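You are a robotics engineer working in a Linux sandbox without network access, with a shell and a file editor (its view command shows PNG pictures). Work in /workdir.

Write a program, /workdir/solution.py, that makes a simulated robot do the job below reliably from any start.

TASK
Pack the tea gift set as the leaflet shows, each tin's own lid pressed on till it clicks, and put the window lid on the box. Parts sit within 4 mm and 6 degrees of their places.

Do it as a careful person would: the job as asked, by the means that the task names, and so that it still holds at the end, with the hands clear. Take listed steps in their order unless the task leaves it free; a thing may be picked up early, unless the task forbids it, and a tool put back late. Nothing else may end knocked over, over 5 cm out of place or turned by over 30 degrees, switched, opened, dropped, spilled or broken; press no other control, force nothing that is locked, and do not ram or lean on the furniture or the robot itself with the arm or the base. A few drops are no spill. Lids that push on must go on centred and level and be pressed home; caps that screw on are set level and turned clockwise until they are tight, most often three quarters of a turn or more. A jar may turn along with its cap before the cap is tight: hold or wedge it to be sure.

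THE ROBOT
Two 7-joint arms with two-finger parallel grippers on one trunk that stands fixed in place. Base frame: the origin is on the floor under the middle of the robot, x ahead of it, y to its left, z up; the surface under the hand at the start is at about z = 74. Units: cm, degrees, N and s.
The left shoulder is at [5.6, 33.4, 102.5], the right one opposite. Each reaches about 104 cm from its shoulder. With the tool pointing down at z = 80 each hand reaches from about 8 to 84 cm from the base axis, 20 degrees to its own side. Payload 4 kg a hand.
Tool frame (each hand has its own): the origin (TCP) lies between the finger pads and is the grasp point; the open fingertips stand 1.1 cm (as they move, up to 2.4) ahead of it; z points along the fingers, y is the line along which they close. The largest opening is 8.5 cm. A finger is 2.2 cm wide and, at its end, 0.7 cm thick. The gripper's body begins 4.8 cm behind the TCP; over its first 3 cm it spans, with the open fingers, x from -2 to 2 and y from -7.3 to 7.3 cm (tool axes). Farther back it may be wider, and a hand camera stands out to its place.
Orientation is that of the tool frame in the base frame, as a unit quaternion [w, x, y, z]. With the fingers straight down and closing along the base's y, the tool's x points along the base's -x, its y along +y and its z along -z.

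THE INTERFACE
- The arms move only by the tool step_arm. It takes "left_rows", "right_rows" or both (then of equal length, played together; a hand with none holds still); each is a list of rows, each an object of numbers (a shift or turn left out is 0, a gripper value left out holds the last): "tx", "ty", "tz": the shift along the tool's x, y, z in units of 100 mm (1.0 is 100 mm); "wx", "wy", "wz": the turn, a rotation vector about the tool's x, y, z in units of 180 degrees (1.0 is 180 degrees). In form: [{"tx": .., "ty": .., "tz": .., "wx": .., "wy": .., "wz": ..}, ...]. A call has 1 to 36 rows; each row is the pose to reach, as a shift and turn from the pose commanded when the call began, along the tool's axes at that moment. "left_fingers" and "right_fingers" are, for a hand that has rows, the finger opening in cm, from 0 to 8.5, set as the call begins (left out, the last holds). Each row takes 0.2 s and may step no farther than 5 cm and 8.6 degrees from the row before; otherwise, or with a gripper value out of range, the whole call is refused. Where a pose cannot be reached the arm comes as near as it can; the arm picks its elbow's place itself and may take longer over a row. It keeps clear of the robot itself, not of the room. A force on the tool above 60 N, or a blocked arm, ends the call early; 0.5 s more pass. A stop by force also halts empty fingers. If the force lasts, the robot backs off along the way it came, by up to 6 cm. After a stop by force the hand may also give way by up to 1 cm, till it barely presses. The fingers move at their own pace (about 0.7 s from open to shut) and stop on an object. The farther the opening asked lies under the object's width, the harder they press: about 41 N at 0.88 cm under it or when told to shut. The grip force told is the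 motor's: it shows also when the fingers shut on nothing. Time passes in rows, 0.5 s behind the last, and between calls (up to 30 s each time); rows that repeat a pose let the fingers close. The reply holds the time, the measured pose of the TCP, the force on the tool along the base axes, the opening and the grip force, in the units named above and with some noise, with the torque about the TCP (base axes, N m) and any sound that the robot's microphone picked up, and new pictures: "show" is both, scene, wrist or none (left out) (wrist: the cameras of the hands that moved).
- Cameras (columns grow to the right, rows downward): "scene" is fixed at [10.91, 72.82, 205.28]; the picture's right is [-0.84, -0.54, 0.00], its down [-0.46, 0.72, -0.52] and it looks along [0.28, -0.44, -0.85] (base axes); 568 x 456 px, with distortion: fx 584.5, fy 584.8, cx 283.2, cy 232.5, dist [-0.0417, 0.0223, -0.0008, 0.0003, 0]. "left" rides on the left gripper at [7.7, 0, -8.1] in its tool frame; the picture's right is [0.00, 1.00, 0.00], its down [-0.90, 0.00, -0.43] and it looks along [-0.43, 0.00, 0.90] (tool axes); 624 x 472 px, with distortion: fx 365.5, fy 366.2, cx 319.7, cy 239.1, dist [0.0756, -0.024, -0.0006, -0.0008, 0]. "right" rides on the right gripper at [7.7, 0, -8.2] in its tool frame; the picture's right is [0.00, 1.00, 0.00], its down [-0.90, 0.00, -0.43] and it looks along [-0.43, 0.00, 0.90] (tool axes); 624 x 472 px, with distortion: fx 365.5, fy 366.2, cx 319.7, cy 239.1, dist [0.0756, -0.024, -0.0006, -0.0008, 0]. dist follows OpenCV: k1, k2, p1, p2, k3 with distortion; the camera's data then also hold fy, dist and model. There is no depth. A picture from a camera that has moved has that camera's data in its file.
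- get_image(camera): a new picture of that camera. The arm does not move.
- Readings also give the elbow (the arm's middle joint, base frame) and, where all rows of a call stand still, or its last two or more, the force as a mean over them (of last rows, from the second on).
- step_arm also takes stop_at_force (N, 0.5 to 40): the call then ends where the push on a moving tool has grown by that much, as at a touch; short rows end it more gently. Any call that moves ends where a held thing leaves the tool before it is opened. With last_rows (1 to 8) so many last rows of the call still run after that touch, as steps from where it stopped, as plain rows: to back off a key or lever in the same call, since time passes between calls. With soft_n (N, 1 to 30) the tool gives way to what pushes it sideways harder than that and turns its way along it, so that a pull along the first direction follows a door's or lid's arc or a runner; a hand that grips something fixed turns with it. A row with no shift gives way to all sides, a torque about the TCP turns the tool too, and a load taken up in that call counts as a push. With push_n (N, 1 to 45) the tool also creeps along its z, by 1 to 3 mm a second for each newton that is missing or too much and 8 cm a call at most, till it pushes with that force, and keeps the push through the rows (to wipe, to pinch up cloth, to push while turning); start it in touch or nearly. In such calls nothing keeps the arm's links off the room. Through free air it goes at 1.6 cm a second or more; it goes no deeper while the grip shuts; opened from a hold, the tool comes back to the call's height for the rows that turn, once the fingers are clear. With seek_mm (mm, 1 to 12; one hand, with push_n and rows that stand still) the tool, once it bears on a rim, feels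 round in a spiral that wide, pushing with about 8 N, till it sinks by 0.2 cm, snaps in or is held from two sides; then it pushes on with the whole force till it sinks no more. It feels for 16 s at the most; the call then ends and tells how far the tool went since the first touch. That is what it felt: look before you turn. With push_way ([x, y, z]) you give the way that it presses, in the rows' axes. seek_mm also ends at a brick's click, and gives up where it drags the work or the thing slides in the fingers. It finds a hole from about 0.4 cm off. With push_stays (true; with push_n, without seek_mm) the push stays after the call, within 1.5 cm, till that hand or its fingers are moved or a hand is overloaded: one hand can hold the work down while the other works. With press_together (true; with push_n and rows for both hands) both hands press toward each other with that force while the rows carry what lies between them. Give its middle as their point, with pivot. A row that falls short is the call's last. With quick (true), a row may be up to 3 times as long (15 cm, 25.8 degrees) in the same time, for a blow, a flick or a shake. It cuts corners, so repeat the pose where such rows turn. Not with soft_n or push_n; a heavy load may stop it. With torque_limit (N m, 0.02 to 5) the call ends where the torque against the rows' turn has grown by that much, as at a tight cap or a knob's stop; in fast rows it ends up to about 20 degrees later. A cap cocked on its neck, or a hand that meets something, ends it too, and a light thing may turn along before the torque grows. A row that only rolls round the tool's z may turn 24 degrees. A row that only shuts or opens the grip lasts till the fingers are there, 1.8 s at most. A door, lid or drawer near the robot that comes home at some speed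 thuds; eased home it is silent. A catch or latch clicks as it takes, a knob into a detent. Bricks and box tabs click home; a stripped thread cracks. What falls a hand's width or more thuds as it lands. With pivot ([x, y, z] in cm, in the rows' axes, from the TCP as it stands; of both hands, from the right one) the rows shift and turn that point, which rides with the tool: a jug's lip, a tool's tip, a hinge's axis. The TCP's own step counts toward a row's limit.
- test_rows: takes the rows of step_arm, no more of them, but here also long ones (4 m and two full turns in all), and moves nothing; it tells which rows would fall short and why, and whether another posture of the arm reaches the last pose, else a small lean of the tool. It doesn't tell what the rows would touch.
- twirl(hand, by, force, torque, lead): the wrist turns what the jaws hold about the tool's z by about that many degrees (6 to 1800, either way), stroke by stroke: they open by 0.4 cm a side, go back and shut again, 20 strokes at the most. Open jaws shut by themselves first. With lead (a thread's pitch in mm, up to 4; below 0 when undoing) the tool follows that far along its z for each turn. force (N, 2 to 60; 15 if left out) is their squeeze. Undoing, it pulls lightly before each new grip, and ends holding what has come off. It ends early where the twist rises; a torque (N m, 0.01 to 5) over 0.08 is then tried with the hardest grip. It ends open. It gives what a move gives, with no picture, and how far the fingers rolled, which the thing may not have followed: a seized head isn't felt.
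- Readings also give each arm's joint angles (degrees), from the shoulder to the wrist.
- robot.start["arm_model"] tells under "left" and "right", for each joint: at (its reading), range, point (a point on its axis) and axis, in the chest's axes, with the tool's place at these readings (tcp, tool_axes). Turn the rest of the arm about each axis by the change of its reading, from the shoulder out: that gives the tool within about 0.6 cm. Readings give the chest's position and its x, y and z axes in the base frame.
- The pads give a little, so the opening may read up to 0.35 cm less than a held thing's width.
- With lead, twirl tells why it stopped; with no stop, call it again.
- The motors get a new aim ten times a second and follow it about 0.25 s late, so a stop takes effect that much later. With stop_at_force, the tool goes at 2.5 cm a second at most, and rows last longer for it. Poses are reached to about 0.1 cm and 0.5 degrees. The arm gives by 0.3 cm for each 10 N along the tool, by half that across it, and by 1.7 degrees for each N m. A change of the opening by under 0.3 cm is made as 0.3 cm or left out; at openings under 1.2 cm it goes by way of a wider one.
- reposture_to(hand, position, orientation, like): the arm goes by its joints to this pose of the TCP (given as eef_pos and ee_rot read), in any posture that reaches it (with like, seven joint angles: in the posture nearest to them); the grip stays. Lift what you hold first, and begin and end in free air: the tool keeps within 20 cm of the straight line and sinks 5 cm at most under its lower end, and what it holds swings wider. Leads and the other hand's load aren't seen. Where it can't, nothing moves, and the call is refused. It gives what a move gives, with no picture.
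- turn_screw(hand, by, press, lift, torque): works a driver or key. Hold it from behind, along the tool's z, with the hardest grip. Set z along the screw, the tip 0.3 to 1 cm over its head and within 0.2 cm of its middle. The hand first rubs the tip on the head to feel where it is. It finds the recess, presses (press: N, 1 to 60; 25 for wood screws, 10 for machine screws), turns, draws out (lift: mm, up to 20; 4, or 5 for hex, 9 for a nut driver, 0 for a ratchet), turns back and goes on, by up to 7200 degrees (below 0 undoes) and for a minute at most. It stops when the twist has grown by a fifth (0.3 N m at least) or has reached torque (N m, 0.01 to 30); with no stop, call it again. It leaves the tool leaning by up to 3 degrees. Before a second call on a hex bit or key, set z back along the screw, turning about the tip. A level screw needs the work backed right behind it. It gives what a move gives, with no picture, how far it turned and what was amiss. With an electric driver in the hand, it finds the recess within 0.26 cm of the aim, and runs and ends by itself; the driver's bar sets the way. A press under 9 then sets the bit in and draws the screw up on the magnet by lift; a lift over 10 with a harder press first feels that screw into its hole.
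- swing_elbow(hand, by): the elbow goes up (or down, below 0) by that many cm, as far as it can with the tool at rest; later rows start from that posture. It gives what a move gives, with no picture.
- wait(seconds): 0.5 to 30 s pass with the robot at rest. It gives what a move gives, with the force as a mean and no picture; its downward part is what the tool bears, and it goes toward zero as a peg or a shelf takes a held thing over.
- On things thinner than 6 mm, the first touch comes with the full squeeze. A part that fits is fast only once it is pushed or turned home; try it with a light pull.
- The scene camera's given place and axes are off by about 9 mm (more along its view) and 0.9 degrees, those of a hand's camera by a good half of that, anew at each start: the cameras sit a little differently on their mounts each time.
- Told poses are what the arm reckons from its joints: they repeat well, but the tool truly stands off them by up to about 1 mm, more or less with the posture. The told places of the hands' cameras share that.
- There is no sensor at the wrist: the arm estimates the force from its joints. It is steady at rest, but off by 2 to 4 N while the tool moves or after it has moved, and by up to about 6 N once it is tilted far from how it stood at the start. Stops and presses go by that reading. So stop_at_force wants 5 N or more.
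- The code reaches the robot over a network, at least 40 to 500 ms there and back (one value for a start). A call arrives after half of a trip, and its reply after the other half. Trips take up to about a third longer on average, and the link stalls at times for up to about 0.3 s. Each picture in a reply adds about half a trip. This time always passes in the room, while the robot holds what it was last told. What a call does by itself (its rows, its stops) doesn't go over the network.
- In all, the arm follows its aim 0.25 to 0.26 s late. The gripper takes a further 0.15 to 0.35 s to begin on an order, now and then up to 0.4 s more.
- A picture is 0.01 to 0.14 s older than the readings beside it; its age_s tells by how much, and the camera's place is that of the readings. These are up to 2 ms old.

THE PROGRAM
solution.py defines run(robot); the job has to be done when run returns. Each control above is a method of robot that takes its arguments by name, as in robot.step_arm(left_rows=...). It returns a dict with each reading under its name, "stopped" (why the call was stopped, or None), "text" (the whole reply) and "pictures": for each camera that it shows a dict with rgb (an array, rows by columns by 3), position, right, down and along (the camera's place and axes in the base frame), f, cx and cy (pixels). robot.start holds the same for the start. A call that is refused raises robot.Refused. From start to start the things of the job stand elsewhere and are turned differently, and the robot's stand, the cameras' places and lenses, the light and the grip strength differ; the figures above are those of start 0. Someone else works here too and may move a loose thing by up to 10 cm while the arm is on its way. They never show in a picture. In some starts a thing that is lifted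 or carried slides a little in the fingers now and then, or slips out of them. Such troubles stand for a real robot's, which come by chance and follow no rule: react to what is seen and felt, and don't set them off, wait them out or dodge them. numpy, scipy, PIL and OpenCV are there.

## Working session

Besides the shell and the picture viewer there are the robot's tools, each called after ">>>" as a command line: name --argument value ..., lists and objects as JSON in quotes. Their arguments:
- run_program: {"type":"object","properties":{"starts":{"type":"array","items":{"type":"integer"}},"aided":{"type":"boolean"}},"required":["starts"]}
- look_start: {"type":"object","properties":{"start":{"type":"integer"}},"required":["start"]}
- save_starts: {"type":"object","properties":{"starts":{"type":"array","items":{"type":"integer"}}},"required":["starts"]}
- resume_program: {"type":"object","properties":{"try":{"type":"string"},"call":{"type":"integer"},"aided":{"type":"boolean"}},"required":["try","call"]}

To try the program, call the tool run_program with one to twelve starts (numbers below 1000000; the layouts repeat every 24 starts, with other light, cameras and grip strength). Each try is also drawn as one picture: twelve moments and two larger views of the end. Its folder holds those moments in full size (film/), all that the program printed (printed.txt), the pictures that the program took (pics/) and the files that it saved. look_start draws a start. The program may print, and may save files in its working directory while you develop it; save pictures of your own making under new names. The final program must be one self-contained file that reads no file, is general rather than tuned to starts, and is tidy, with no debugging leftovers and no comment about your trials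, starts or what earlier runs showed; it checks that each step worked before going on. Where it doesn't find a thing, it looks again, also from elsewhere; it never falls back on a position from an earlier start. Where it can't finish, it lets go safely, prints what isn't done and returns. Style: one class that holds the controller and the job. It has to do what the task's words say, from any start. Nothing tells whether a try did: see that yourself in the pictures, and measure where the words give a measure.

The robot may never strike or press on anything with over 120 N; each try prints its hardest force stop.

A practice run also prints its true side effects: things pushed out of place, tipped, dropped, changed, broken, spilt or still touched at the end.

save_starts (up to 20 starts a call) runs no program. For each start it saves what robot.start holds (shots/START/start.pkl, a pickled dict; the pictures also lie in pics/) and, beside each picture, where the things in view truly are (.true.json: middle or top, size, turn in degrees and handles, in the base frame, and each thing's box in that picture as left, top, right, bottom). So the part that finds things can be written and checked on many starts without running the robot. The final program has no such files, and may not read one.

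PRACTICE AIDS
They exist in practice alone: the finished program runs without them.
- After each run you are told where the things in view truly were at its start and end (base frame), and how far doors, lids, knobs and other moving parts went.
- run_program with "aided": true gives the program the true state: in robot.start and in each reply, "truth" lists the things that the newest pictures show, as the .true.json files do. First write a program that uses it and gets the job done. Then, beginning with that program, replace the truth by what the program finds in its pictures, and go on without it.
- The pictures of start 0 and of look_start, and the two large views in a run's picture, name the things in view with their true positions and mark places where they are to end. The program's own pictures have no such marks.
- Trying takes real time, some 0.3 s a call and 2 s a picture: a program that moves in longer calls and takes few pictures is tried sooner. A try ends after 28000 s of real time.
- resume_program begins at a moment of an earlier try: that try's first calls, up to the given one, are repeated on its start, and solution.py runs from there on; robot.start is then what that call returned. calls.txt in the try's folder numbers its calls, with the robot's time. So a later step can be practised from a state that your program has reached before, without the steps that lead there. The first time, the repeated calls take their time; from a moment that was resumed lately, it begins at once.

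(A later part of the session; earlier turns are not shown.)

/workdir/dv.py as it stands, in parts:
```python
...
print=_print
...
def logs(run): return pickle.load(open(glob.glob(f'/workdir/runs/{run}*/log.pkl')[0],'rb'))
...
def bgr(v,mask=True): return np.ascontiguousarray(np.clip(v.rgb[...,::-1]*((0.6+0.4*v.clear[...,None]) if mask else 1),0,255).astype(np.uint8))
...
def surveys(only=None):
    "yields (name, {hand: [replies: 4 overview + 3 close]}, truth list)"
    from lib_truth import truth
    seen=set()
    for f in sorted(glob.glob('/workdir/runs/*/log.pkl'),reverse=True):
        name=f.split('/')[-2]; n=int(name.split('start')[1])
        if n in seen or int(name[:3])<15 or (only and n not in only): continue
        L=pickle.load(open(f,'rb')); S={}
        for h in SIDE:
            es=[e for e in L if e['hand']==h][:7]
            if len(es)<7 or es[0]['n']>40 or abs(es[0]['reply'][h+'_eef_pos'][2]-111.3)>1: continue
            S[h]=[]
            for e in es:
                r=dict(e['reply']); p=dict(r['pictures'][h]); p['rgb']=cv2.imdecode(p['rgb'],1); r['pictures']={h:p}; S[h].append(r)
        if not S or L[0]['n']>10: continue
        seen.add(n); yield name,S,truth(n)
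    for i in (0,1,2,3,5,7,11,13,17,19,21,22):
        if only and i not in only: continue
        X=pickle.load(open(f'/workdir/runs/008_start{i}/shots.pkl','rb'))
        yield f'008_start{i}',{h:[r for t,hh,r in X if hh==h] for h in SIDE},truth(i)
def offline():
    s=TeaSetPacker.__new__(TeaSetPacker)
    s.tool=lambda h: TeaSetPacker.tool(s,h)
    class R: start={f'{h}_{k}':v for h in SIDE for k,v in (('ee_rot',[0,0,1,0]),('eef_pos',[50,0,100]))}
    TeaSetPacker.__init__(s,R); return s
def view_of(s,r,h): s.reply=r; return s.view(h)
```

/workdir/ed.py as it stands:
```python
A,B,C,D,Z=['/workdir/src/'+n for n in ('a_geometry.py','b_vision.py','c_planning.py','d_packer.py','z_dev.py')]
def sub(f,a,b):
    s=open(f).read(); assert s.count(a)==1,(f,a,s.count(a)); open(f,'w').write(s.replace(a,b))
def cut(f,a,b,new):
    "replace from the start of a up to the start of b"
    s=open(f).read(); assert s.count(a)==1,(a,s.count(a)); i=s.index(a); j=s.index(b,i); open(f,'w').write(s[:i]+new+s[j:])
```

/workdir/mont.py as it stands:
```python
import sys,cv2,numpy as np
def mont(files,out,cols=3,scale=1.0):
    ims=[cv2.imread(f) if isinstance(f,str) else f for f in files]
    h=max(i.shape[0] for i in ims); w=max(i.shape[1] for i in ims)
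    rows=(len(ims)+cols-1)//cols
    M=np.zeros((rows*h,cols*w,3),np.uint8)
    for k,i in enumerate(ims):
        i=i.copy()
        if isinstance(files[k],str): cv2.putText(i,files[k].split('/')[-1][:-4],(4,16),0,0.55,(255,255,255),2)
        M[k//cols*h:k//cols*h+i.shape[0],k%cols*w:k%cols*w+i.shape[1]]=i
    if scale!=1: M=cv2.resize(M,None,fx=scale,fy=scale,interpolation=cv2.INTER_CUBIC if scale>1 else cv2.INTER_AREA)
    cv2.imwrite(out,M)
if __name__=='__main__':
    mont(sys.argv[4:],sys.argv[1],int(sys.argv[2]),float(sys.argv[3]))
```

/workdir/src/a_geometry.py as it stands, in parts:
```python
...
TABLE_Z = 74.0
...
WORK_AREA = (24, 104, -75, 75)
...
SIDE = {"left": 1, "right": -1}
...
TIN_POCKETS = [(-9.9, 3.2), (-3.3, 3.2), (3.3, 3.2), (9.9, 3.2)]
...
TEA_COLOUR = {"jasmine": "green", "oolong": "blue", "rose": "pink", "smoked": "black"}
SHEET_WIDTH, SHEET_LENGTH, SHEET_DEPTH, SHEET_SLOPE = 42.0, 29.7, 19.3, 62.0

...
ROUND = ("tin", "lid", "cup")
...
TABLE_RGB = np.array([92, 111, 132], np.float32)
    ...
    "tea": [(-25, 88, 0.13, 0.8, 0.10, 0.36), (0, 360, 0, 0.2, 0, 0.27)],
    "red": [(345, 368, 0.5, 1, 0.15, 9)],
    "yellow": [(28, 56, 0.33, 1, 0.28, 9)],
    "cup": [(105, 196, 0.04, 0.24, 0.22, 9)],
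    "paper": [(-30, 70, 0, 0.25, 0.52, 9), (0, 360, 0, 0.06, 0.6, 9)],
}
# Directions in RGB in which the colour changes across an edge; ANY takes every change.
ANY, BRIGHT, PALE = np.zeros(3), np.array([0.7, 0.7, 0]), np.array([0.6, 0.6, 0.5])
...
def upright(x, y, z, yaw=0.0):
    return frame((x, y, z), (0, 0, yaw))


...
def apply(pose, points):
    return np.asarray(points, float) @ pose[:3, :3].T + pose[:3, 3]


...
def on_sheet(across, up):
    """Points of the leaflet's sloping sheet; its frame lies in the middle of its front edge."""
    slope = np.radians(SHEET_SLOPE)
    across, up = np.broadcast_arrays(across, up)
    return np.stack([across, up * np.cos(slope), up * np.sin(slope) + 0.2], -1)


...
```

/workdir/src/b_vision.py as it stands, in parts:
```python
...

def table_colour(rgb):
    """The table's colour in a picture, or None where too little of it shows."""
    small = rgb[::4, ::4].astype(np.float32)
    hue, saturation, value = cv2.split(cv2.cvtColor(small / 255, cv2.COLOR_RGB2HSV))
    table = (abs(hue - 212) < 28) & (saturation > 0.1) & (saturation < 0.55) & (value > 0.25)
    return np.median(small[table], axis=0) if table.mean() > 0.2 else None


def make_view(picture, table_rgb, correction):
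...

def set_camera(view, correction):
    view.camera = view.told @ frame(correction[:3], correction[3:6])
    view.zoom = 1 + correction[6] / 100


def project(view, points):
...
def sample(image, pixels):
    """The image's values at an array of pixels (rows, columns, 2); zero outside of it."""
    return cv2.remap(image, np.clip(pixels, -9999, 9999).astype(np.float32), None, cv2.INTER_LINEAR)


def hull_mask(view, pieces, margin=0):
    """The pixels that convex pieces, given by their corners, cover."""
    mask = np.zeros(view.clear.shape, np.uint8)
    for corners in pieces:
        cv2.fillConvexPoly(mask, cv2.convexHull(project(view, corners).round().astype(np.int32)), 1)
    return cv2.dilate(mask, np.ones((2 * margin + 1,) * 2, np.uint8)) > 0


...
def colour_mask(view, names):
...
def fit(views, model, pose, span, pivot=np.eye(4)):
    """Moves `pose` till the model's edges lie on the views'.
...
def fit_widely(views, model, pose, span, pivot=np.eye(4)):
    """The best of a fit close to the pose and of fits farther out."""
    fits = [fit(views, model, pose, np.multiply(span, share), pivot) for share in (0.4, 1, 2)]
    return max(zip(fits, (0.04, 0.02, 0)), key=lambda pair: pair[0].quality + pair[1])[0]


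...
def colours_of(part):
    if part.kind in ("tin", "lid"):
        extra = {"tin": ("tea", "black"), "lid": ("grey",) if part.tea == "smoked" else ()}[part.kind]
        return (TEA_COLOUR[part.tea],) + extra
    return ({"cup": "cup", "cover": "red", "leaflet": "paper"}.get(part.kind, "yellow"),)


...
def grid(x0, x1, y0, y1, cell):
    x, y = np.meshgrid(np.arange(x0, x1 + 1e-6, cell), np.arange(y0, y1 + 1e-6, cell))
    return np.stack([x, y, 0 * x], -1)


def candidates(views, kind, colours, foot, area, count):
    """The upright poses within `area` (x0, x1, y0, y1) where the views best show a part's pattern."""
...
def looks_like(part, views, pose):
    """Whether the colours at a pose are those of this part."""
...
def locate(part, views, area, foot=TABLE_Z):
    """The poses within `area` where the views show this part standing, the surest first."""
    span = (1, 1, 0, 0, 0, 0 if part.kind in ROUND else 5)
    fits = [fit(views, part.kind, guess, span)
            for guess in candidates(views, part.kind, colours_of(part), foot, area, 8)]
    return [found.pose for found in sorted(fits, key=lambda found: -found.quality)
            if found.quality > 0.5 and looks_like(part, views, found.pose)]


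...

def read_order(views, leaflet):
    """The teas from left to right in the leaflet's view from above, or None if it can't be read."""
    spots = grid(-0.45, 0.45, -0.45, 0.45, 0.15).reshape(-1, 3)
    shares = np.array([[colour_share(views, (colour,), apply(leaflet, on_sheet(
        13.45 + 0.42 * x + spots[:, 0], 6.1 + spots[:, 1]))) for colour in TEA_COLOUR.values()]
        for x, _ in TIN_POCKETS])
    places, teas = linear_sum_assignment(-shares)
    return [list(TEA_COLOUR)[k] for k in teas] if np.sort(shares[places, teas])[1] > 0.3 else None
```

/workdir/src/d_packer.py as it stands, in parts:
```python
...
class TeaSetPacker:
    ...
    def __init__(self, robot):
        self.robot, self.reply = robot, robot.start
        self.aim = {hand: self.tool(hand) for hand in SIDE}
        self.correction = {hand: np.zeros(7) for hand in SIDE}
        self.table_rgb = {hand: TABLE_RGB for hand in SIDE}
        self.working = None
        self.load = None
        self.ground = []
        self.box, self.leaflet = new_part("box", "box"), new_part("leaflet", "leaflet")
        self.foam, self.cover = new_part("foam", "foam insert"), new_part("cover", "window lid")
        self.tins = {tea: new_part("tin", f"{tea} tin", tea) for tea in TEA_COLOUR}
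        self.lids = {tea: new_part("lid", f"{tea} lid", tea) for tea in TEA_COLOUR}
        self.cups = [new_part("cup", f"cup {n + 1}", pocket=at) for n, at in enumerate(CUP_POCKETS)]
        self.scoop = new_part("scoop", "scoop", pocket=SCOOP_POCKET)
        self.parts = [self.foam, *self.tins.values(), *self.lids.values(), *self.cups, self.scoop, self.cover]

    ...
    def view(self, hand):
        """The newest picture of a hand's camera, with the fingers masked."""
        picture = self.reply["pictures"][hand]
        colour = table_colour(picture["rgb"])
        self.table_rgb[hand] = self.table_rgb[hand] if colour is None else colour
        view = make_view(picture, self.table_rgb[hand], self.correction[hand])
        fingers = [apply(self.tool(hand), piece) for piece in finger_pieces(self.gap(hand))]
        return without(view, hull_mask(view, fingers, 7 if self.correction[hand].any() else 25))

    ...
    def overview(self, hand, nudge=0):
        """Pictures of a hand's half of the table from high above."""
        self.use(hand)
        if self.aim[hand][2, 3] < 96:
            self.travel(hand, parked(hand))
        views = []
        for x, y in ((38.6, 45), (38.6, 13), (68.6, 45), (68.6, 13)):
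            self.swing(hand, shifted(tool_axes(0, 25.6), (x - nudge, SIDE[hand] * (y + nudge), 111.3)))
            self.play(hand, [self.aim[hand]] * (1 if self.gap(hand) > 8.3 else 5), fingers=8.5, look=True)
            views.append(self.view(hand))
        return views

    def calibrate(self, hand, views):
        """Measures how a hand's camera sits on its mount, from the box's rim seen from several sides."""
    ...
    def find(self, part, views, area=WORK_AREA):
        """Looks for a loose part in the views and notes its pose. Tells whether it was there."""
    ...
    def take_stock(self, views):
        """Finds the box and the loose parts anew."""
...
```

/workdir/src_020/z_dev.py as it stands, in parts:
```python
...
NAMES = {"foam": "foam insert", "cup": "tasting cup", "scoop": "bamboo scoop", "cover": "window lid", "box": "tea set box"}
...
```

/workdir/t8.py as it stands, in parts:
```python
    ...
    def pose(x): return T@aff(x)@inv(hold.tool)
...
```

View /workdir/view/a.png

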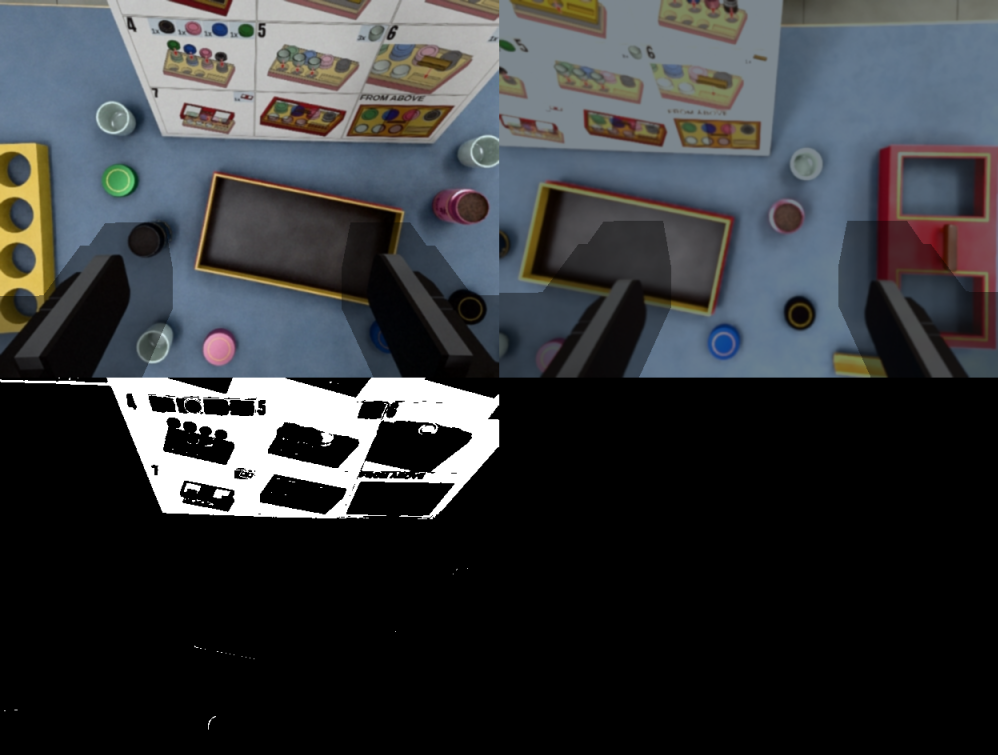

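```bash
cd /workdir && cat > t18.py <<'E'
from dv import *
rows=[]
for name,S,T in surveys():
    for h in S:
        cs=[table_colour(r['pictures'][h]['rgb']) for r in S[h]]
        bad=sum(c is None for c in cs); cs=np.array([c for c in cs if c is not None])
        g=cv2.cvtColor(S[h][3]['pictures'][h]['rgb'],7).astype(np.float32)
        rows.append((name[4:],h,np.median(cs,0),cs[:,2].min(),cs[:,2].max(),bad,np.median(abs(g-cv2.GaussianBlur(g,(0,0),2)))))
rows.sort(key=lambda r:r[2][2])
for r in rows[:5]+rows[-7:]: print(r)
X=np.array([r[2] for r in rows]); print(len(X),np.percentile(X[:,2],[0,10,50,90,100]),'R/B',np.percentile(X[:,0]/X[:,2],[0,10,50,90,100]),'G/B',np.percentile(X[:,1]/X[:,2],[0,10,50,90,100]), 'none',[(r[0],r[1],r[5]) for r in rows if r[5]])
E
python3 t18.py
```

```text
('start7', 'right', array([ 83.,  93., 105.], dtype=float32), np.float32(91.0), np.float32(114.0), 0, np.float32(1.5010633))
('start11', 'right', array([ 76.,  89., 107.], dtype=float32), np.float32(96.0), np.float32(121.0), 0, np.float32(1.8087387))
('start21', 'right', array([ 87.,  98., 110.], dtype=float32), np.float32(106.0), np.float32(117.0), 0, np.float32(0.6306267))
('start7', 'left', array([ 94., 105., 113.], dtype=float32), np.float32(96.0), np.float32(117.0), 0, np.float32(0.7336464))
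('start106', 'left', array([ 77.,  94., 114.], dtype=float32), np.float32(101.0), np.float32(135.0), 0, np.float32(1.5450115))
('start115', 'left', array([114., 128., 149.], dtype=float32), np.float32(140.0), np.float32(159.0), 0, np.float32(1.3328972))
('start112', 'right', array([117., 134., 149.], dtype=float32), np.float32(139.0), np.float32(153.0), 0, np.float32(1.5366273))
('start102', 'left', array([112., 128., 151.], dtype=float32), np.float32(135.0), np.float32(153.0), 0, np.float32(2.042551))
('start123', 'right', array([113., 133., 158.], dtype=float32), np.float32(139.0), np.float32(166.0), 0, np.float32(2.1847))
('start108', 'right', array([111., 131., 159.], dtype=float32), np.float32(154.0), np.float32(160.0), 0, np.float32(1.0857582))
('start113', 'right', array([116., 138., 162.], dtype=float32), np.float32(154.0), np.float32(174.0), 0, np.float32(2.0642471))
('start128', 'right', array([177., 199., 225.], dtype=float32), np.float32(212.0), np.float32(245.0), 0, np.float32(1.2614746))
82 [105. 118. 132. 148. 225.] R/B [0.67 0.7  0.75 0.79 0.83] G/B [0.82 0.83 0.85 0.88 0.93] none []
```

>>> save_starts --starts '[200,201,202,203,204,205,206,207,208,209,210,211,212,213,214,215,216,217,218,219]'

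```text
shots/200: start.pkl, pics/000_scene.true.json, pics/000_right.true.json, pics/000_left.true.json
shots/201: start.pkl, pics/000_scene.true.json, pics/000_right.true.json, pics/000_left.true.json
shots/202: start.pkl, pics/000_scene.true.json, pics/000_right.true.json, pics/000_left.true.json
shots/203: start.pkl, pics/000_scene.true.json, pics/000_right.true.json, pics/000_left.true.json
shots/204: start.pkl, pics/000_scene.true.json, pics/000_right.true.json, pics/000_left.true.json
shots/205: start.pkl, pics/000_scene.true.json, pics/000_right.true.json, pics/000_left.true.json
shots/206: start.pkl, pics/000_scene.true.json, pics/000_right.true.json, pics/000_left.true.json
shots/207: start.pkl, pics/000_scene.true.json, pics/000_right.true.json, pics/000_left.true.json
shots/208: start.pkl, pics/000_scene.true.json, pics/000_right.true.json, pics/000_left.true.json
shots/209: start.pkl, pics/000_scene.true.json, pics/000_right.true.json, pics/000_left.true.json
shots/210: start.pkl, pics/000_scene.true.json, pics/000_right.true.json, pics/000_left.true.json
shots/211: start.pkl, pics/000_scene.true.json, pics/000_right.true.json, pics/000_left.true.json
shots/212: start.pkl, pics/000_scene.true.json, pics/000_right.true.json, pics/000_left.true.json
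shots/213: start.pkl, pics/000_scene.true.json, pics/000_right.true.json, pics/000_left.true.json
shots/214: start.pkl, pics/000_scene.true.json, pics/000_right.true.json, pics/000_left.true.json
shots/215: start.pkl, pics/000_scene.true.json, pics/000_right.true.json, pics/000_left.true.json
shots/216: start.pkl, pics/000_scene.true.json, pics/000_right.true.json, pics/000_left.true.json
shots/217: start.pkl, pics/000_scene.true.json, pics/000_right.true.json, pics/000_left.true.json
shots/218: start.pkl, pics/000_scene.true.json, pics/000_right.true.json, pics/000_left.true.json
shots/219: start.pkl, pics/000_scene.true.json, pics/000_right.true.json, pics/000_left.true.json
```

>>> save_starts --starts '[220,221,222,223,224,225,226,227,228,229,230,231,232,233,234,235,236,237,238,239]'

```text
shots/220: start.pkl, pics/000_scene.true.json, pics/000_right.true.json, pics/000_left.true.json
shots/221: start.pkl, pics/000_scene.true.json, pics/000_right.true.json, pics/000_left.true.json
shots/222: start.pkl, pics/000_scene.true.json, pics/000_right.true.json, pics/000_left.true.json
shots/223: start.pkl, pics/000_scene.true.json, pics/000_right.true.json, pics/000_left.true.json
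shots/224: start.pkl, pics/000_scene.true.json, pics/000_right.true.json, pics/000_left.true.json
shots/225: start.pkl, pics/000_scene.true.json, pics/000_right.true.json, pics/000_left.true.json
shots/226: start.pkl, pics/000_scene.true.json, pics/000_right.true.json, pics/000_left.true.json
shots/227: start.pkl, pics/000_scene.true.json, pics/000_right.true.json, pics/000_left.true.json
shots/228: start.pkl, pics/000_scene.true.json, pics/000_right.true.json, pics/000_left.true.json
shots/229: start.pkl, pics/000_scene.true.json, pics/000_right.true.json, pics/000_left.true.json
shots/230: start.pkl, pics/000_scene.true.json, pics/000_right.true.json, pics/000_left.true.json
shots/231: start.pkl, pics/000_scene.true.json, pics/000_right.true.json, pics/000_left.true.json
shots/232: start.pkl, pics/000_scene.true.json, pics/000_right.true.json, pics/000_left.true.json
shots/233: start.pkl, pics/000_scene.true.json, pics/000_right.true.json, pics/000_left.true.json
shots/234: start.pkl, pics/000_scene.true.json, pics/000_right.true.json, pics/000_left.true.json
shots/235: start.pkl, pics/000_scene.true.json, pics/000_right.true.json, pics/000_left.true.json
shots/236: start.pkl, pics/000_scene.true.json, pics/000_right.true.json, pics/000_left.true.json
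shots/237: start.pkl, pics/000_scene.true.json, pics/000_right.true.json, pics/000_left.true.json
shots/238: start.pkl, pics/000_scene.true.json, pics/000_right.true.json, pics/000_left.true.json
shots/239: start.pkl, pics/000_scene.true.json, pics/000_right.true.json, pics/000_left.true.json
```

```bash
cd /workdir && cat > t19.py <<'E'
from dv import *
rows=[]
for f in glob.glob('shots/*/start.pkl'):
    n=int(f.split('/')[1]); r=pickle.load(open(f,'rb'))
    for h in SIDE:
        im=r['pictures'][h]['rgb']; c=table_colour(im)
        rows.append((n,h,c if c is not None else np.zeros(3),im.mean(),(im.min(2)>250).mean()))
print('none',[(r[0],r[1]) for r in rows if not r[2].any()])
rows=[r for r in rows if r[2].any()]
rows.sort(key=lambda r:r[2][2])
for r in rows[:4]+rows[-6:]: print(r)
X=np.array([r[2] for r in rows]); print(len(X),np.percentile(X[:,2],[0,10,50,90,100]),'R/B',np.percentile(X[:,0]/X[:,2],[0,10,50,90,100]),'G/B',np.percentile(X[:,1]/X[:,2],[0,10,50,90,100]))
L=logs('022_start128')
print([(e['n'],int(table_colour(cv2.imdecode(e['reply']['pictures'][e['hand']]['rgb'],1))[2]) if table_colour(cv2.imdecode(e['reply']['pictures'][e['hand']]['rgb'],1)) is not None else None) for e in L if e['hand']=='right'])
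print({k:v for k,v in L[0]['reply']['pictures']['left'].items() if k!='rgb'})
E
python3 t19.py; du -sh shots runs; df -h . | tail -1
```

```text
none [(235, 'left')]
(227, 'left', array([100., 104., 115.], dtype=float32), np.float64(89.30242512313487), np.float64(0.0))
(7, 'left', array([ 97., 108., 115.], dtype=float32), np.float64(91.70576877806751), np.float64(0.0))
(2, 'left', array([ 82.,  97., 116.], dtype=float32), np.float64(84.84827701723889), np.float64(0.0))
(237, 'right', array([ 92., 103., 120.], dtype=float32), np.float64(83.30426422388817), np.float64(0.0))
(238, 'right', array([118., 142., 169.], dtype=float32), np.float64(112.85923126720266), np.float64(0.0))
(18, 'right', array([127., 146., 169.], dtype=float32), np.float64(120.41789914710995), np.float64(0.004637929161234246))
(238, 'left', array([122., 143., 172.], dtype=float32), np.float64(117.46036483231929), np.float64(0.00031915471534115603))
(239, 'left', array([126., 145., 175.], dtype=float32), np.float64(126.61908658373171), np.float64(0.02459188939591482))
(221, 'left', array([130., 156., 188.], dtype=float32), np.float64(126.90586407178039), np.float64(0.022035256410256412))
(225, 'right', array([129., 156., 191.], dtype=float32), np.float64(128.46116611437057), np.float64(0.0062710506301608))
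131 [115. 127. 145. 163. 191.] R/B [0.68 0.71 0.75 0.81 0.88] G/B [0.82 0.84 0.86 0.9  0.94]
[(16, 212), (18, 245), (20, 243), (22, 237), (23, 217), (24, 225), (25, 214), (27, 234), (29, 229), (31, 252), (33, 238), (53, 219), (55, 206), (57, 221), (59, 236), (61, 229), (63, 233), (65, 214), (67, 228), (113, 214), (116, 198), (118, 212), (120, 198), (182, 216), (185, 215), (187, 214), (189, 209), (222, 220), (225, 216), (227, 201), (229, None), (232, 198), (235, 182), (238, 213), (240, 207), (243, 218), (244, 198), (245, 201), (248, 237), (250, 240), (252, 215), (254, 226), (265, 212), (268, 220), (270, 237), (272, 226), (274, 240), (285, 195), (288, 217), (290, 205), (292, 215), (294, 230), (305, 194), (308, 193), (312, 210), (314, 218), (317, 211), (318, 212)]
{'position': array([ 42.01,  45.05, 121.89]), 'right': array([-0., -1., -0.]), 'down': array([-1.,  0.,  0.]), 'along': array([-0.,  0., -1.]), 'f': 365.5, 'cx': 319.7, 'cy': 239.1, 'fy': 366.2, 'dist': array([ 0.08, -0.02, -0.  , -0.  ,  0.  ]), 'model': 'radial', 'age_s': 0.022}
239M	shots
2.0G	runs
/dev/vda        252G  3.7G   78G   5% /
```

```bash
cd /workdir && cat > t20.py <<'E'
from dv import *
L=logs('022_start128')
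raw=lambda n: cv2.imdecode([e for e in L if e['n']==n][0]['reply']['pictures']['right']['rgb'],1)[...,::-1].copy()
r=pickle.load(open('shots/235/start.pkl','rb'))
ims=[raw(22),raw(229),raw(235),raw(240)]+[r['pictures'][h]['rgb'][...,::-1].copy() for h in SIDE]
mont(ims,'view/a.png',3,0.7)
E
rm -f view/a.png; python3 t20.py
```

```text
(no output)
```

View /workdir/view/a.png

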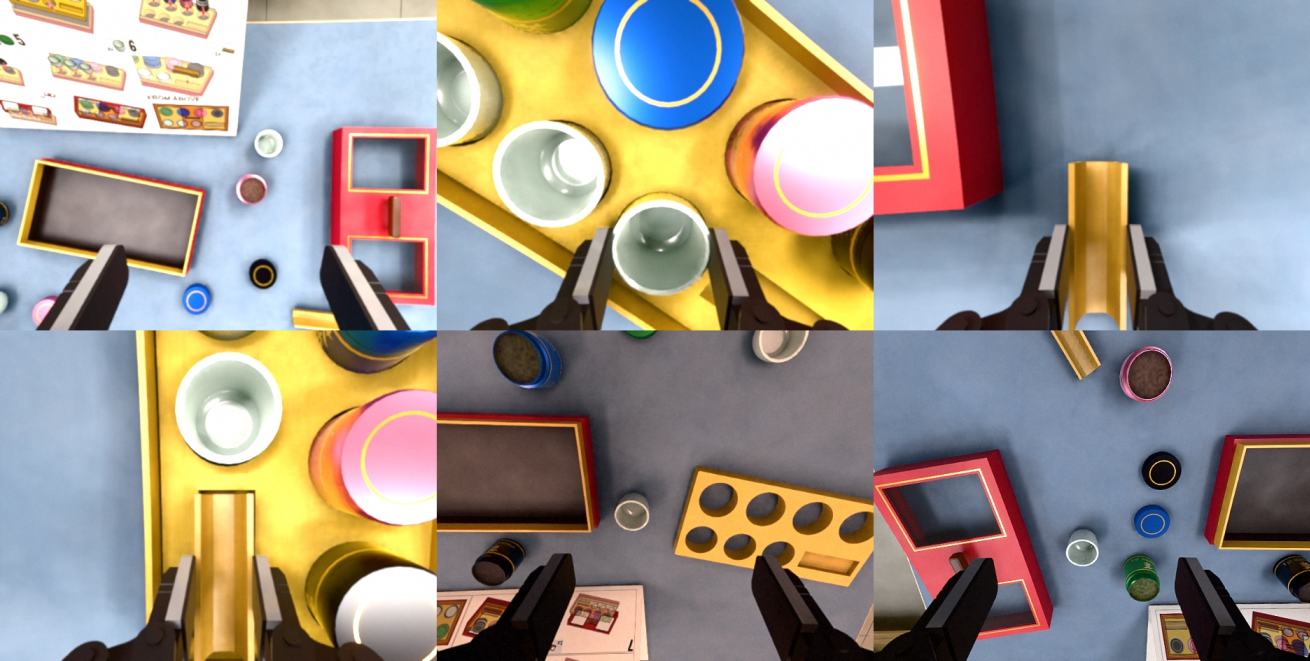

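```bash
cd /workdir; for s in 119 122 126; do grep -B4 -A1 "DROP" runs/022_start$s/dev.txt | grep "TAKE\|left the\|load q" | cut -c1-110; done; grep -A2 "rose tin: it slipped" runs/022_start126/dev.txt | cut -c1-200
```

```text
[50 170]   load q 0.75 moved [-0.02 -0.12  0.04] [-0.  0.  0.] | fit [ 0.11 -0.01 -0.02] tilt 0.2/0 | before [
[51 173] TAKE oolong tin left tilt 0 from [62.32 21.18 74.  ] cost 4.6
[57 190]   load q 0.95 moved [-0.04 -0.02 -0.08] [-0.  0. -0.] | fit [ 0.12  0.01 -0.08] tilt 0.0/0 | before [
[58 192]     left at [62.34 21.16 86.57] e [-0.   -0.02  0.03] F [-0.4, 0.6, -0.9] : the held thing left the t
[219 592] TAKE window lid right tilt 0 from [ 55.36 -49.81  74.  ] cost 9.6
[223 604]   load q 0.98 moved [ 0.03  0.02 -0.  ] [ 0.   0.  -0.2] | fit [-0.08  0.1  -0.05] dyaw -0.5 tilt 0.
[224 606]     right at [ 55.4  -49.77  88.15] e [ 0.03  0.08 -0.53] F [0.2, 1.1, -2.4] ): the held thing left 
[82 282] TAKE rose tin right tilt 0 from [ 37.33 -34.88  74.  ] cost 4.1
[87 303]   load q 0.66 moved [-0.1 -0.1 -0.1] [-0. -0. -0.] | fit [-0.09 -0.16 -0.1 ] tilt 0.0/0 | before [-0.
[89 308]     right at [ 47.87 -22.73  86.49] e [-11.57 -13.28  -0.04] F [-2.8, 0.8, -0.7] ): the held thing le
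[240 719] TAKE window lid right tilt 0 from [ 62.61 -50.68  74.  ] cost 9.7
[244 731]   load q 0.97 moved [-0.01 -0.08 -0.02] [ 0.  0. -0.] | fit [-0.04 -0.03 -0.07] dyaw 0.4 tilt 0.3/0 
[245 733]     right at [ 62.55 -50.62  88.59] e [-0.01  0.05 -0.17] F [-0.8, 2.2, 0.8] ): the held thing left 
!! rose tin: it slipped out of the fingers
[99 338]     right at [ 47.83 -51.94  97.7 ] e [-0.17  0.06 -0.3 ] F [-0.8, 1.7, 0.4]  
[107 359] STOCK True box [-0.1  -0.04  0.  ] dyaw 0.6 tilt 0.0/0 [('rose tin', [43.2, -28.3]), ('smoked tin', [70.0, 18.8]), ('jasmine lid', [61.4, 19.3]), ('oolong lid', [53.9, -24.6]), ('rose lid', 
```

```bash
cd /workdir && rm -rf src_022 && cp -r src src_022 && python3 - <<'E'
from ed import *
cut(B,'def table_colour(','def set_camera(','''def like_colour(pixels, colour, width):
    """Which pixels have nearly this colour's tint, and roughly its brightness."""
    ratio = np.log((pixels + 1.0) / (colour + 1.0))
    return (np.ptp(ratio, axis=-1) < width) & (abs(ratio.mean(-1)) < 2.5 * width)


def commonest_colour(rgb):
    pixels = rgb[::16, ::16].reshape(-1, 3)
    pixels = pixels[pixels.max(1) > 40]
    return pixels[np.argmax(like_colour(pixels, pixels[:, None], 0.08).sum(1))]


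def balanced(rgb, table_rgb):
    """A picture with the table brought to its nominal colour; what is overexposed stays white."""
    rgb = cv2.GaussianBlur(rgb.astype(np.float32), (0, 0), 0.8)
    pixels = rgb[::4, ::4]
    table = like_colour(pixels, table_rgb, 0.22)
    gain = TABLE_RGB / (np.median(pixels[table], axis=0) if table.mean() > 0.2 else table_rgb)
    glare = np.clip((rgb.min(2, keepdims=True) - 225) / 25, 0, 1)
    return (1 - glare) * rgb * gain + glare * max(200, 255 * gain.mean())


def make_view(picture, table_rgb, correction):
    """A colour-balanced picture with its camera; `correction` is the mount's error and the zoom."""
    told = np.eye(4)
    told[:3] = np.c_[picture["right"], picture["down"], picture["along"], picture["position"]]
    rgb = balanced(picture["rgb"], table_rgb).astype(np.float32)
    view = Record(rgb=rgb, hsv=cv2.cvtColor(rgb / 255, cv2.COLOR_RGB2HSV), told=told, masks={}, floor=0,
                  focal=np.array([picture["f"], picture.get("fy", picture["f"])]),
                  centre=np.array([picture["cx"], picture["cy"]]),
                  distortion=picture.get("dist", np.zeros(5)), clear=np.ones(rgb.shape[:2], np.float32))
    set_camera(view, correction)
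    return view


''')
s=open(B).read(); i=s.index('def read_order(')
open(B,'w').write(s[:i]+'''def read_order(views, leaflet):
    """The teas from left to right in the leaflet's view from above, or None if it can't be read."""
    spots, tints = grid(-0.45, 0.45, -0.45, 0.45, 0.15).reshape(-1, 3), []
    for x, _ in TIN_POCKETS:
        points = apply(leaflet, on_sheet(13.45 + 0.42 * x + spots[:, 0], 6.1 + spots[:, 1]))[None]
        colours = np.vstack([sample(view.rgb, project(view, points))[sample(view.clear, project(view, points)) > 0.99]
                             for view in views])
        if not len(colours):
            return None
        tints.append(np.median(colours / (colours.sum(1, keepdims=True) + 1), axis=0))
    misses = norm(np.array(tints)[:, None] - list(PRINTED_TINT.values()), axis=2)
    places, teas = linear_sum_assignment(misses)
    return [list(PRINTED_TINT)[k] for k in teas] if misses[places, teas].mean() < 0.08 else None
''')
sub(A,'''SHEET_WIDTH, SHEET_LENGTH, SHEET_DEPTH, SHEET_SLOPE = 42.0, 29.7, 19.3, 62.0''','''SHEET_WIDTH, SHEET_DEPTH, SHEET_SLOPE = 42.0, 19.3, 62.0''')
sub(A,'''# Directions in RGB''','''PRINTED_TINT = {"jasmine": (0.28, 0.45, 0.27), "oolong": (0.23, 0.22, 0.55),
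                "rose": (0.50, 0.22, 0.28), "smoked": (0.35, 0.34, 0.31)}
# Directions in RGB''')
sub(A,'''"paper": [(-30, 70, 0, 0.25, 0.52, 9), (0, 360, 0, 0.06, 0.6, 9)],''','''"paper": [(-30, 70, 0, 0.25, 0.45, 9), (0, 360, 0, 0.1, 0.5, 9)],''')
sub(D,'''        self.table_rgb = {hand: TABLE_RGB for hand in SIDE}
''','''        self.table_rgb = {}
''')
sub(D,'''        colour = table_colour(picture["rgb"])
        self.table_rgb[hand] = self.table_rgb[hand] if colour is None else colour
''','''        if hand not in self.table_rgb:
            self.table_rgb[hand] = commonest_colour(picture["rgb"])
''')
sub(D,'((38.6, 45), (38.6, 13), (68.6, 45), (68.6, 13))','((38.6, 13), (38.6, 45), (68.6, 45), (68.6, 13))')
E
cat > t15.py <<'E'
"usage: t15.py gainR,gainG,gainB[,blur] [starts]  offline survey with a synthetic camera change"
from dv import *
def name_of(p): return NAMES.get(p.kind) or (f"{p.tea} tea tin" if p.kind=="tin" else f"{p.tea} tin lid")
g=[float(x) for x in sys.argv[1].split(',')]; gain=np.array(g[:3]); blur=g[3] if len(g)>3 else 0
good=0
for name,S,T in surveys([int(a) for a in sys.argv[2:]]):
    if len(S)<2: continue
    s=offline(); views=[]; out=[]
    try:
        for h in S:
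            R=S[h]
            if abs(R[0][h+'_eef_pos'][1])>30: R=[R[1],R[0]]+R[2:]
            for r in R:
                p=r['pictures'][h]; im=p['rgb'].astype(np.float32)
                if blur: im=cv2.GaussianBlur(im,(0,0),blur)
                p['rgb']=np.clip(im*gain,0,255).astype(np.uint8)
            V=[view_of(s,r,h) for r in R]
            it=iter(V[4:]); s.look_from=lambda *a: next(it)
            s.calibrate(h,V[:4]); views+=V[:4]
    except Exception as e: print(name,'CALIB',repr(e)); continue
    order=s.find(s.leaflet,views) and read_order(views,s.leaflet.pose)
    if order!=list(TEA_COLOUR): out.append(f'leaflet {order}')
    s.take_stock(views)
    for p in s.parts:
        if p.pose is None: out.append(p.name+' MISSING'); continue
        e=min([norm(p.pose[:2,3]-t['centre'][:2]) for t in T if t['name']==name_of(p)]+[99])
        q=fit(views,p.kind,p.pose,(0.2,0.2,0,0,0,0)).quality
        if (e>0.4 and not (e>5 and q>0.8)) or q<0.55: out.append(f'{p.name} e{e:.1f} q{q:.2f}')
    if out: print(name,out,flush=True)
    else: good+=1
print(sys.argv[1],'good',good)
E
(python3 t15.py 1,1,1 > /tmp/o1 2>&1 &) ; timeout 570 python3 t15.py 1.6,1.6,1.6 121 122 123 124 125 126 127 117 118 119 120 111 112 113 114 115 116 104 108 2>&1 | cut -c1-250; cat /tmp/o1
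```

```text
022_start126 ['foam insert MISSING', 'rose lid MISSING']
022_start124 ['rose lid MISSING']
022_start123 ['foam insert MISSING', 'rose lid MISSING']
022_start121 ['foam insert MISSING']
022_start119 ['rose lid MISSING', 'window lid e1.2 q0.61']
022_start117 ['rose lid MISSING']
021_start116 ['window lid e1.3 q0.57']
021_start115 ['foam insert MISSING']
021_start114 ['foam insert MISSING']
021_start112 ['window lid MISSING']
021_start108 ['foam insert MISSING', 'rose lid MISSING']
021_start104 ['foam insert MISSING', 'rose lid MISSING', 'window lid e1.5 q0.52']
1.6,1.6,1.6 good 7
022_start128 ['window lid e1.5 q0.54']
```

```bash
cd /workdir && sleep 240; cat /tmp/o1; cat > t16.py <<'E'
from dv import *
ims=[]
for name,S,T in surveys([128,112]):
    s=offline(); views=[]
    for h in S:
        R=S[h]; R=[R[1],R[0]]+R[2:]
        if '112' in name:
            for r in R: p=r['pictures'][h]; p['rgb']=np.clip(p['rgb']*1.6,0,255).astype(np.uint8)
        V=[view_of(s,r,h) for r in R]
        it=iter(V[4:]); s.look_from=lambda *a: next(it)
        s.calibrate(h,V[:4]); views+=V[:4]
    t=[t for t in T if t['name']=='window lid'][0]; P=upright(*t['centre'][:2],74,t['yaw'])
    for g in candidates(views,'cover',('red',),TABLE_Z,WORK_AREA,3):
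        f=fit(views,'cover',g,(1,1,0,0,0,5));f2=fit_widely(views,'cover',g,(1,1,0,0,0,5)); print(name,g[:2,3]-P[:2,3],f.pose[:2,3]-P[:2,3],f.quality,f2.pose[:2,3]-P[:2,3],f2.quality)
    v=views[6]; ims+=[bgr(v),cv2.cvtColor((colour_mask(v,('red',))*255).astype(np.uint8),8)]
    print(sample(v.hsv,project(v,apply(P,[(0,4,4),(0,-4,4),(13.8,0,4),(-13.8,0,4),(8,7,4)]))[None])[0].T)
mont(ims,'view/a.png',2,0.7)
E
rm -f view/a.png; python3 t16.py
```

```text
022_start128 ['window lid e1.5 q0.54']
016_start109 ['leaflet None', 'foam insert MISSING', 'cup 2 MISSING', 'cup 3 MISSING']
015_start1 ['leaflet None', 'jasmine tin MISSING', 'cup 3 MISSING', 'scoop e71.8 q0.52', 'window lid MISSING']
008_start1 ['leaflet None', 'jasmine tin MISSING', 'cup 3 MISSING', 'scoop MISSING', 'window lid MISSING']
008_start2 ['leaflet None', 'foam insert MISSING', 'cup 3 MISSING']
008_start11 ['foam insert MISSING', 'rose lid MISSING', 'cup 2 MISSING', 'cup 3 MISSING']
022_start128 [-1.   1.3] [-0.23  1.46] 0.5359408033826638 [-0.25 -0.07] 0.9057971014492754
022_start128 [-36.5  67.8] [-37.21  67.8 ] 0.11764705882352941 [-37.21  67.8 ] 0.11764705882352941
022_start128 [-35.   10.8] [-35.74  10.8 ] 0.06430155210643015 [-37.04  10.98] 0.0988235294117647
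[[351.15 351.02 180.8  349.95 349.81]
 [  0.5    0.45   0.53   0.5    0.63]
 [  0.47   0.47   0.47   0.47   0.47]]
021_start112 [-0.8  2. ] [-0.74  1.38] 0.2594752186588921 [ 0.01 -0.05] 0.8838709677419355
021_start112 [-52.8  16.5] [-52.65  16.22] 0.09777777777777778 [-52.67  16.47] 0.07929515418502203
021_start112 [-52.3  74.5] [-52.75  74.77] 0.06828193832599119 [-52.69  74.55] 0.07974137931034483
[[352.73 352.78 355.51 352.44 351.7 ]
 [  0.47   0.43   0.38   0.54   0.52]
 [  0.49   0.49   0.49   0.49   0.49]]
```

View /workdir/view/a.png

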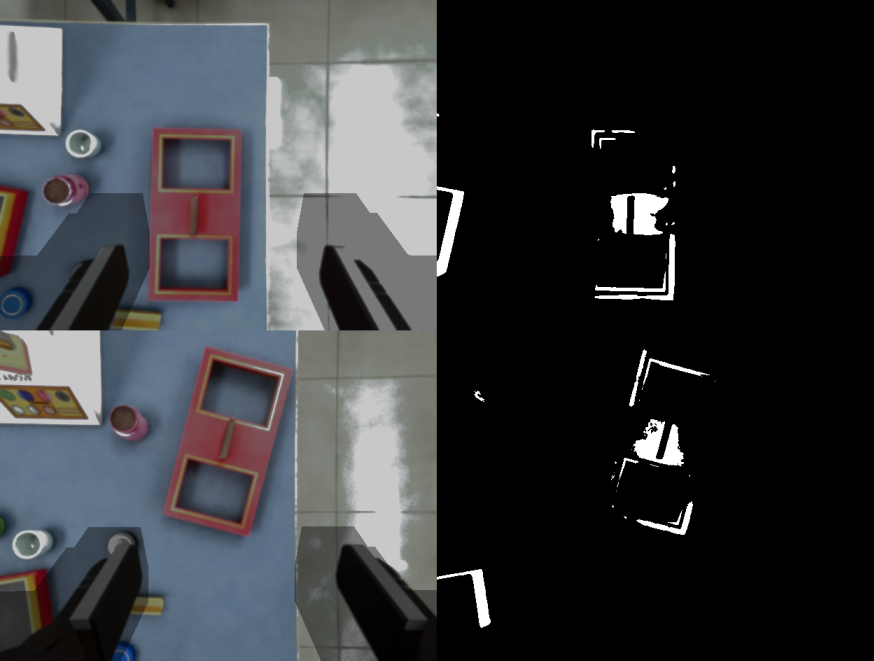

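```bash
cd /workdir && pkill -f t15.py; python3 - <<'E'
from ed import *
cut(B,'def commonest_colour(','def balanced(','''def table_colour(rgb):
    """The commonest of a picture's colours that the table could have in some light."""
    pixels = rgb[::16, ::16].reshape(-1, 3)
    likely = like_colour(pixels, TABLE_RGB, 0.5) & (pixels.max(1) > 50)
    return pixels[np.argmax(likely * like_colour(pixels, pixels[:, None], 0.14).sum(1))]


''')
sub(D,'commonest_colour(','table_colour(')
sub(B,'''    glare = np.clip((rgb.min(2, keepdims=True) - 225) / 25, 0, 1)
    return (1 - glare) * rgb * gain + glare * max(200, 255 * gain.mean())''','''    glare = np.clip((rgb.min(2, keepdims=True) - 225) / 25, 0, 1)
    return (1 - glare) * gain * (rgb + 3 * np.maximum(rgb - 240, 0)) + glare * max(200, 255 * gain.mean())''')
sub(A,'"red": [(345, 368, 0.5, 1, 0.15, 9)],','"red": [(345, 368, 0.5, 1, 0.15, 9), (345, 364, 0.33, 1, 0.4, 9)],')
sub(A,'"yellow": [(28, 56, 0.33, 1, 0.28, 9)],','"yellow": [(28, 56, 0.33, 1, 0.28, 9), (28, 72, 0.28, 1, 0.48, 9)],')
sub(B,'''    fits = [fit(views, part.kind, guess, span)
            for guess in candidates(views, part.kind, colours_of(part), foot, area, 8)]''','''    fits = [(fit if part.kind in ROUND else fit_widely)(views, part.kind, guess, span)
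            for guess in candidates(views, part.kind, colours_of(part), foot, area, 8 if part.kind in ROUND else 3)]''')
E
cat > t18.py <<'E'
from dv import *
exec(open('src_022/b_vision.py').read().split('def make_view')[0].replace('table_colour','old_colour'))
bad=0
for name,S,T in surveys():
    for h in S:
        r=S[h][1] if abs(S[h][0][h+'_eef_pos'][1])>30 else S[h][0]
        im=r['pictures'][h]['rgb']; o=old_colour(im)
        for g in ((1,1,1),(1.35,1.05,0.95),(0.8,1,1.15),(.6,.6,.6),(1.6,1.6,1.6)):
            c=table_colour(np.clip(im*np.array(g),0,255).astype(np.uint8)); d=np.log(c/np.minimum(o*g,255))
            if np.ptp(d)>0.12 or abs(d.mean())>0.35: print(name,h,g,c,o*g); bad+=1
print(bad)
E
python3 t18.py | tail -30
```

```text
016_start106 left (1.6, 1.6, 1.6) [187 180 172] [147.2 179.2 216. ]
016_start103 left (1.6, 1.6, 1.6) [192 179 168] [147.2 172.8 204.8]
015_start4 right (1.6, 1.6, 1.6) [211 195 184] [168.  187.2 212.8]
015_start1 right (1, 1, 1) [152 147 132] [100. 112. 128.]
015_start1 right (0.8, 1, 1.15) [124 147 154] [ 80.  112.  147.2]
015_start1 right (0.6, 0.6, 0.6) [91 88 79] [60.  67.2 76.8]
015_start1 right (1.6, 1.6, 1.6) [224 204 198] [160.  179.2 204.8]
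008_start1 right (1, 1, 1) [142 136 124] [ 91. 101. 116.]
008_start1 right (0.8, 1, 1.15) [114 134 136] [ 72.8 101.  133.4]
008_start1 right (0.6, 0.6, 0.6) [85 81 74] [54.6 60.6 69.6]
008_start1 right (1.6, 1.6, 1.6) [193 184 168] [145.6 161.6 185.6]
008_start2 left (1, 1, 1) [95 93 88] [ 78.  94. 113.]
008_start2 left (0.8, 1, 1.15) [ 76  93 101] [ 62.4   94.   129.95]
008_start2 left (0.6, 0.6, 0.6) [57 55 52] [46.8 56.4 67.8]
008_start2 left (1.6, 1.6, 1.6) [187 184 174] [124.8 150.4 180.8]
008_start3 left (1.6, 1.6, 1.6) [196 188 172] [152.  174.4 204.8]
008_start7 left (0.8, 1, 1.15) [ 88 102  95] [ 76.  106.  131.1]
008_start11 left (1, 1, 1) [127 124 116] [ 95. 112. 135.]
008_start11 left (0.8, 1, 1.15) [101 124 133] [ 76.   112.   155.25]
008_start11 left (0.6, 0.6, 0.6) [76 73 70] [57.  67.2 81. ]
008_start11 left (1.6, 1.6, 1.6) [203 198 185] [152.  179.2 216. ]
008_start19 right (1, 1, 1) [143 137 133] [ 93. 108. 131.]
008_start19 right (0.8, 1, 1.15) [114 137 152] [ 74.4  108.   150.65]
008_start19 right (0.6, 0.6, 0.6) [85 82 79] [55.8 64.8 78.6]
008_start19 right (1.6, 1.6, 1.6) [188 182 169] [148.8 172.8 209.6]
008_start21 right (1, 1, 1) [114 106 100] [ 86.  96. 107.]
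008_start21 right (0.8, 1, 1.15) [107 123 121] [ 68.8   96.   123.05]
008_start21 right (0.6, 0.6, 0.6) [68 63 60] [51.6 57.6 64.2]
008_start21 right (1.6, 1.6, 1.6) [182 169 160] [137.6 153.6 171.2]
36
```

```bash
cd /workdir && python3 - <<'E'
from ed import *
cut(B,'def table_colour(','def balanced(','')
sub(B,'def hull_mask(','''def table_colour(picture):
    """The table's colour in this camera and light: the commonest one in the middle of the work area."""
    view = make_view(picture, TABLE_RGB, np.zeros(7))
    pixels = sample(picture["rgb"], project(view, grid(38, 78, -40, 40, 2) + (0, 0, TABLE_Z))).reshape(-1, 3)
    likely = like_colour(pixels, TABLE_RGB, 0.6) & (pixels.max(1) > 50)
    return pixels[np.argmax(likely * like_colour(pixels, pixels[:, None], 0.16).sum(1))]


def hull_mask(''')
sub(D,'table_colour(picture["rgb"])','table_colour(picture)')
sub(D,'((38.6, 13), (38.6, 45), (68.6, 45), (68.6, 13))','((38.6, 13), (38.6, 45), (68.6, 45), (68.6, 13))')
E
sed -i 's/c=table_colour(np.clip(im\*np.array(g),0,255).astype(np.uint8))/c=table_colour({**r["pictures"][h],"rgb":np.clip(im*np.array(g),0,255).astype(np.uint8)})/' t18.py; python3 t18.py | tail -30
```

```text
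022_start128 right (1.6, 1.6, 1.6) [201 177 172] [308.8 347.2 392. ]
1
```

```bash
cd /workdir && (python3 t15.py 1,1,1 > /tmp/o1 2>&1 &) ; timeout 570 python3 t15.py 1.6,1.6,1.6 121 122 123 124 125 126 127 117 118 119 120 111 112 113 114 115 116 104 108 2>&1 | cut -c1-250; cat /tmp/o1
```

```text
022_start126 ['rose lid MISSING']
022_start124 ['rose lid MISSING']
022_start123 ['rose lid MISSING']
022_start121 ['rose lid MISSING']
022_start119 ['rose lid MISSING']
022_start117 ['rose lid MISSING']
021_start108 ['rose lid MISSING']
```

```bash
cd /workdir && cat > t16.py <<'E'
from dv import *
ims=[]
for name,S,T in surveys([126,124,108]):
    s=offline(); views=[]
    for h in S:
        R=S[h]; R=[R[1],R[0]]+R[2:]
        for r in R: p=r['pictures'][h]; p['rgb']=np.clip(p['rgb']*1.6,0,255).astype(np.uint8)
        V=[view_of(s,r,h) for r in R]
        it=iter(V[4:]); s.look_from=lambda *a: next(it)
        s.calibrate(h,V[:4]); views+=V[:4]
    t=[t for t in T if t['name']=='rose tin lid'][0]; P=upright(*t['centre'][:2],74)
    print(name,fit(views,'lid',P,(1,1,0,0,0,0)).quality,looks_like(s.lids['rose'],views,P),[g[:2,3]-P[:2,3] for g in candidates(views,'lid',('pink',),74,WORK_AREA,3)])
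    for v in views:
        c=project(v,P[:3,3]+(0,0,1.3)).astype(int)
        if 30<c[0]<594 and 30<c[1]<440 and v.clear[c[1],c[0]]: ims.append(cv2.resize(bgr(v)[c[1]-30:c[1]+30,c[0]-30:c[0]+30],(180,180))); print('   ',v.hsv[c[1],c[0]])
mont(ims,'view/a.png',6,1)
E
rm -f view/a.png; python3 t16.py; cat /tmp/o1
```

```text
022_start126 0.6851385390428212 False [array([-31. , -42.9]), array([-0.4, -0. ]), array([-39.7, -39.6])]
    [328.61   0.32   0.62]
    [0.   0.   0.78]
022_start124 0.43636363636363634 False [array([ 17.7, -34.9]), array([-29.7, -52.6]), array([-29.7,   5.9])]
    [0.   0.   0.78]
    [0.   0.   0.78]
    [0.   0.   0.78]
021_start108 0.5661157024793388 False [array([ 11.5, -47.1]), array([0.4, 0. ]), array([-31.1,  11.4])]
    [284.25   0.26   0.68]
    [0.   0.   0.78]
    [0.   0.   0.78]
    [339.23   0.41   0.63]
```

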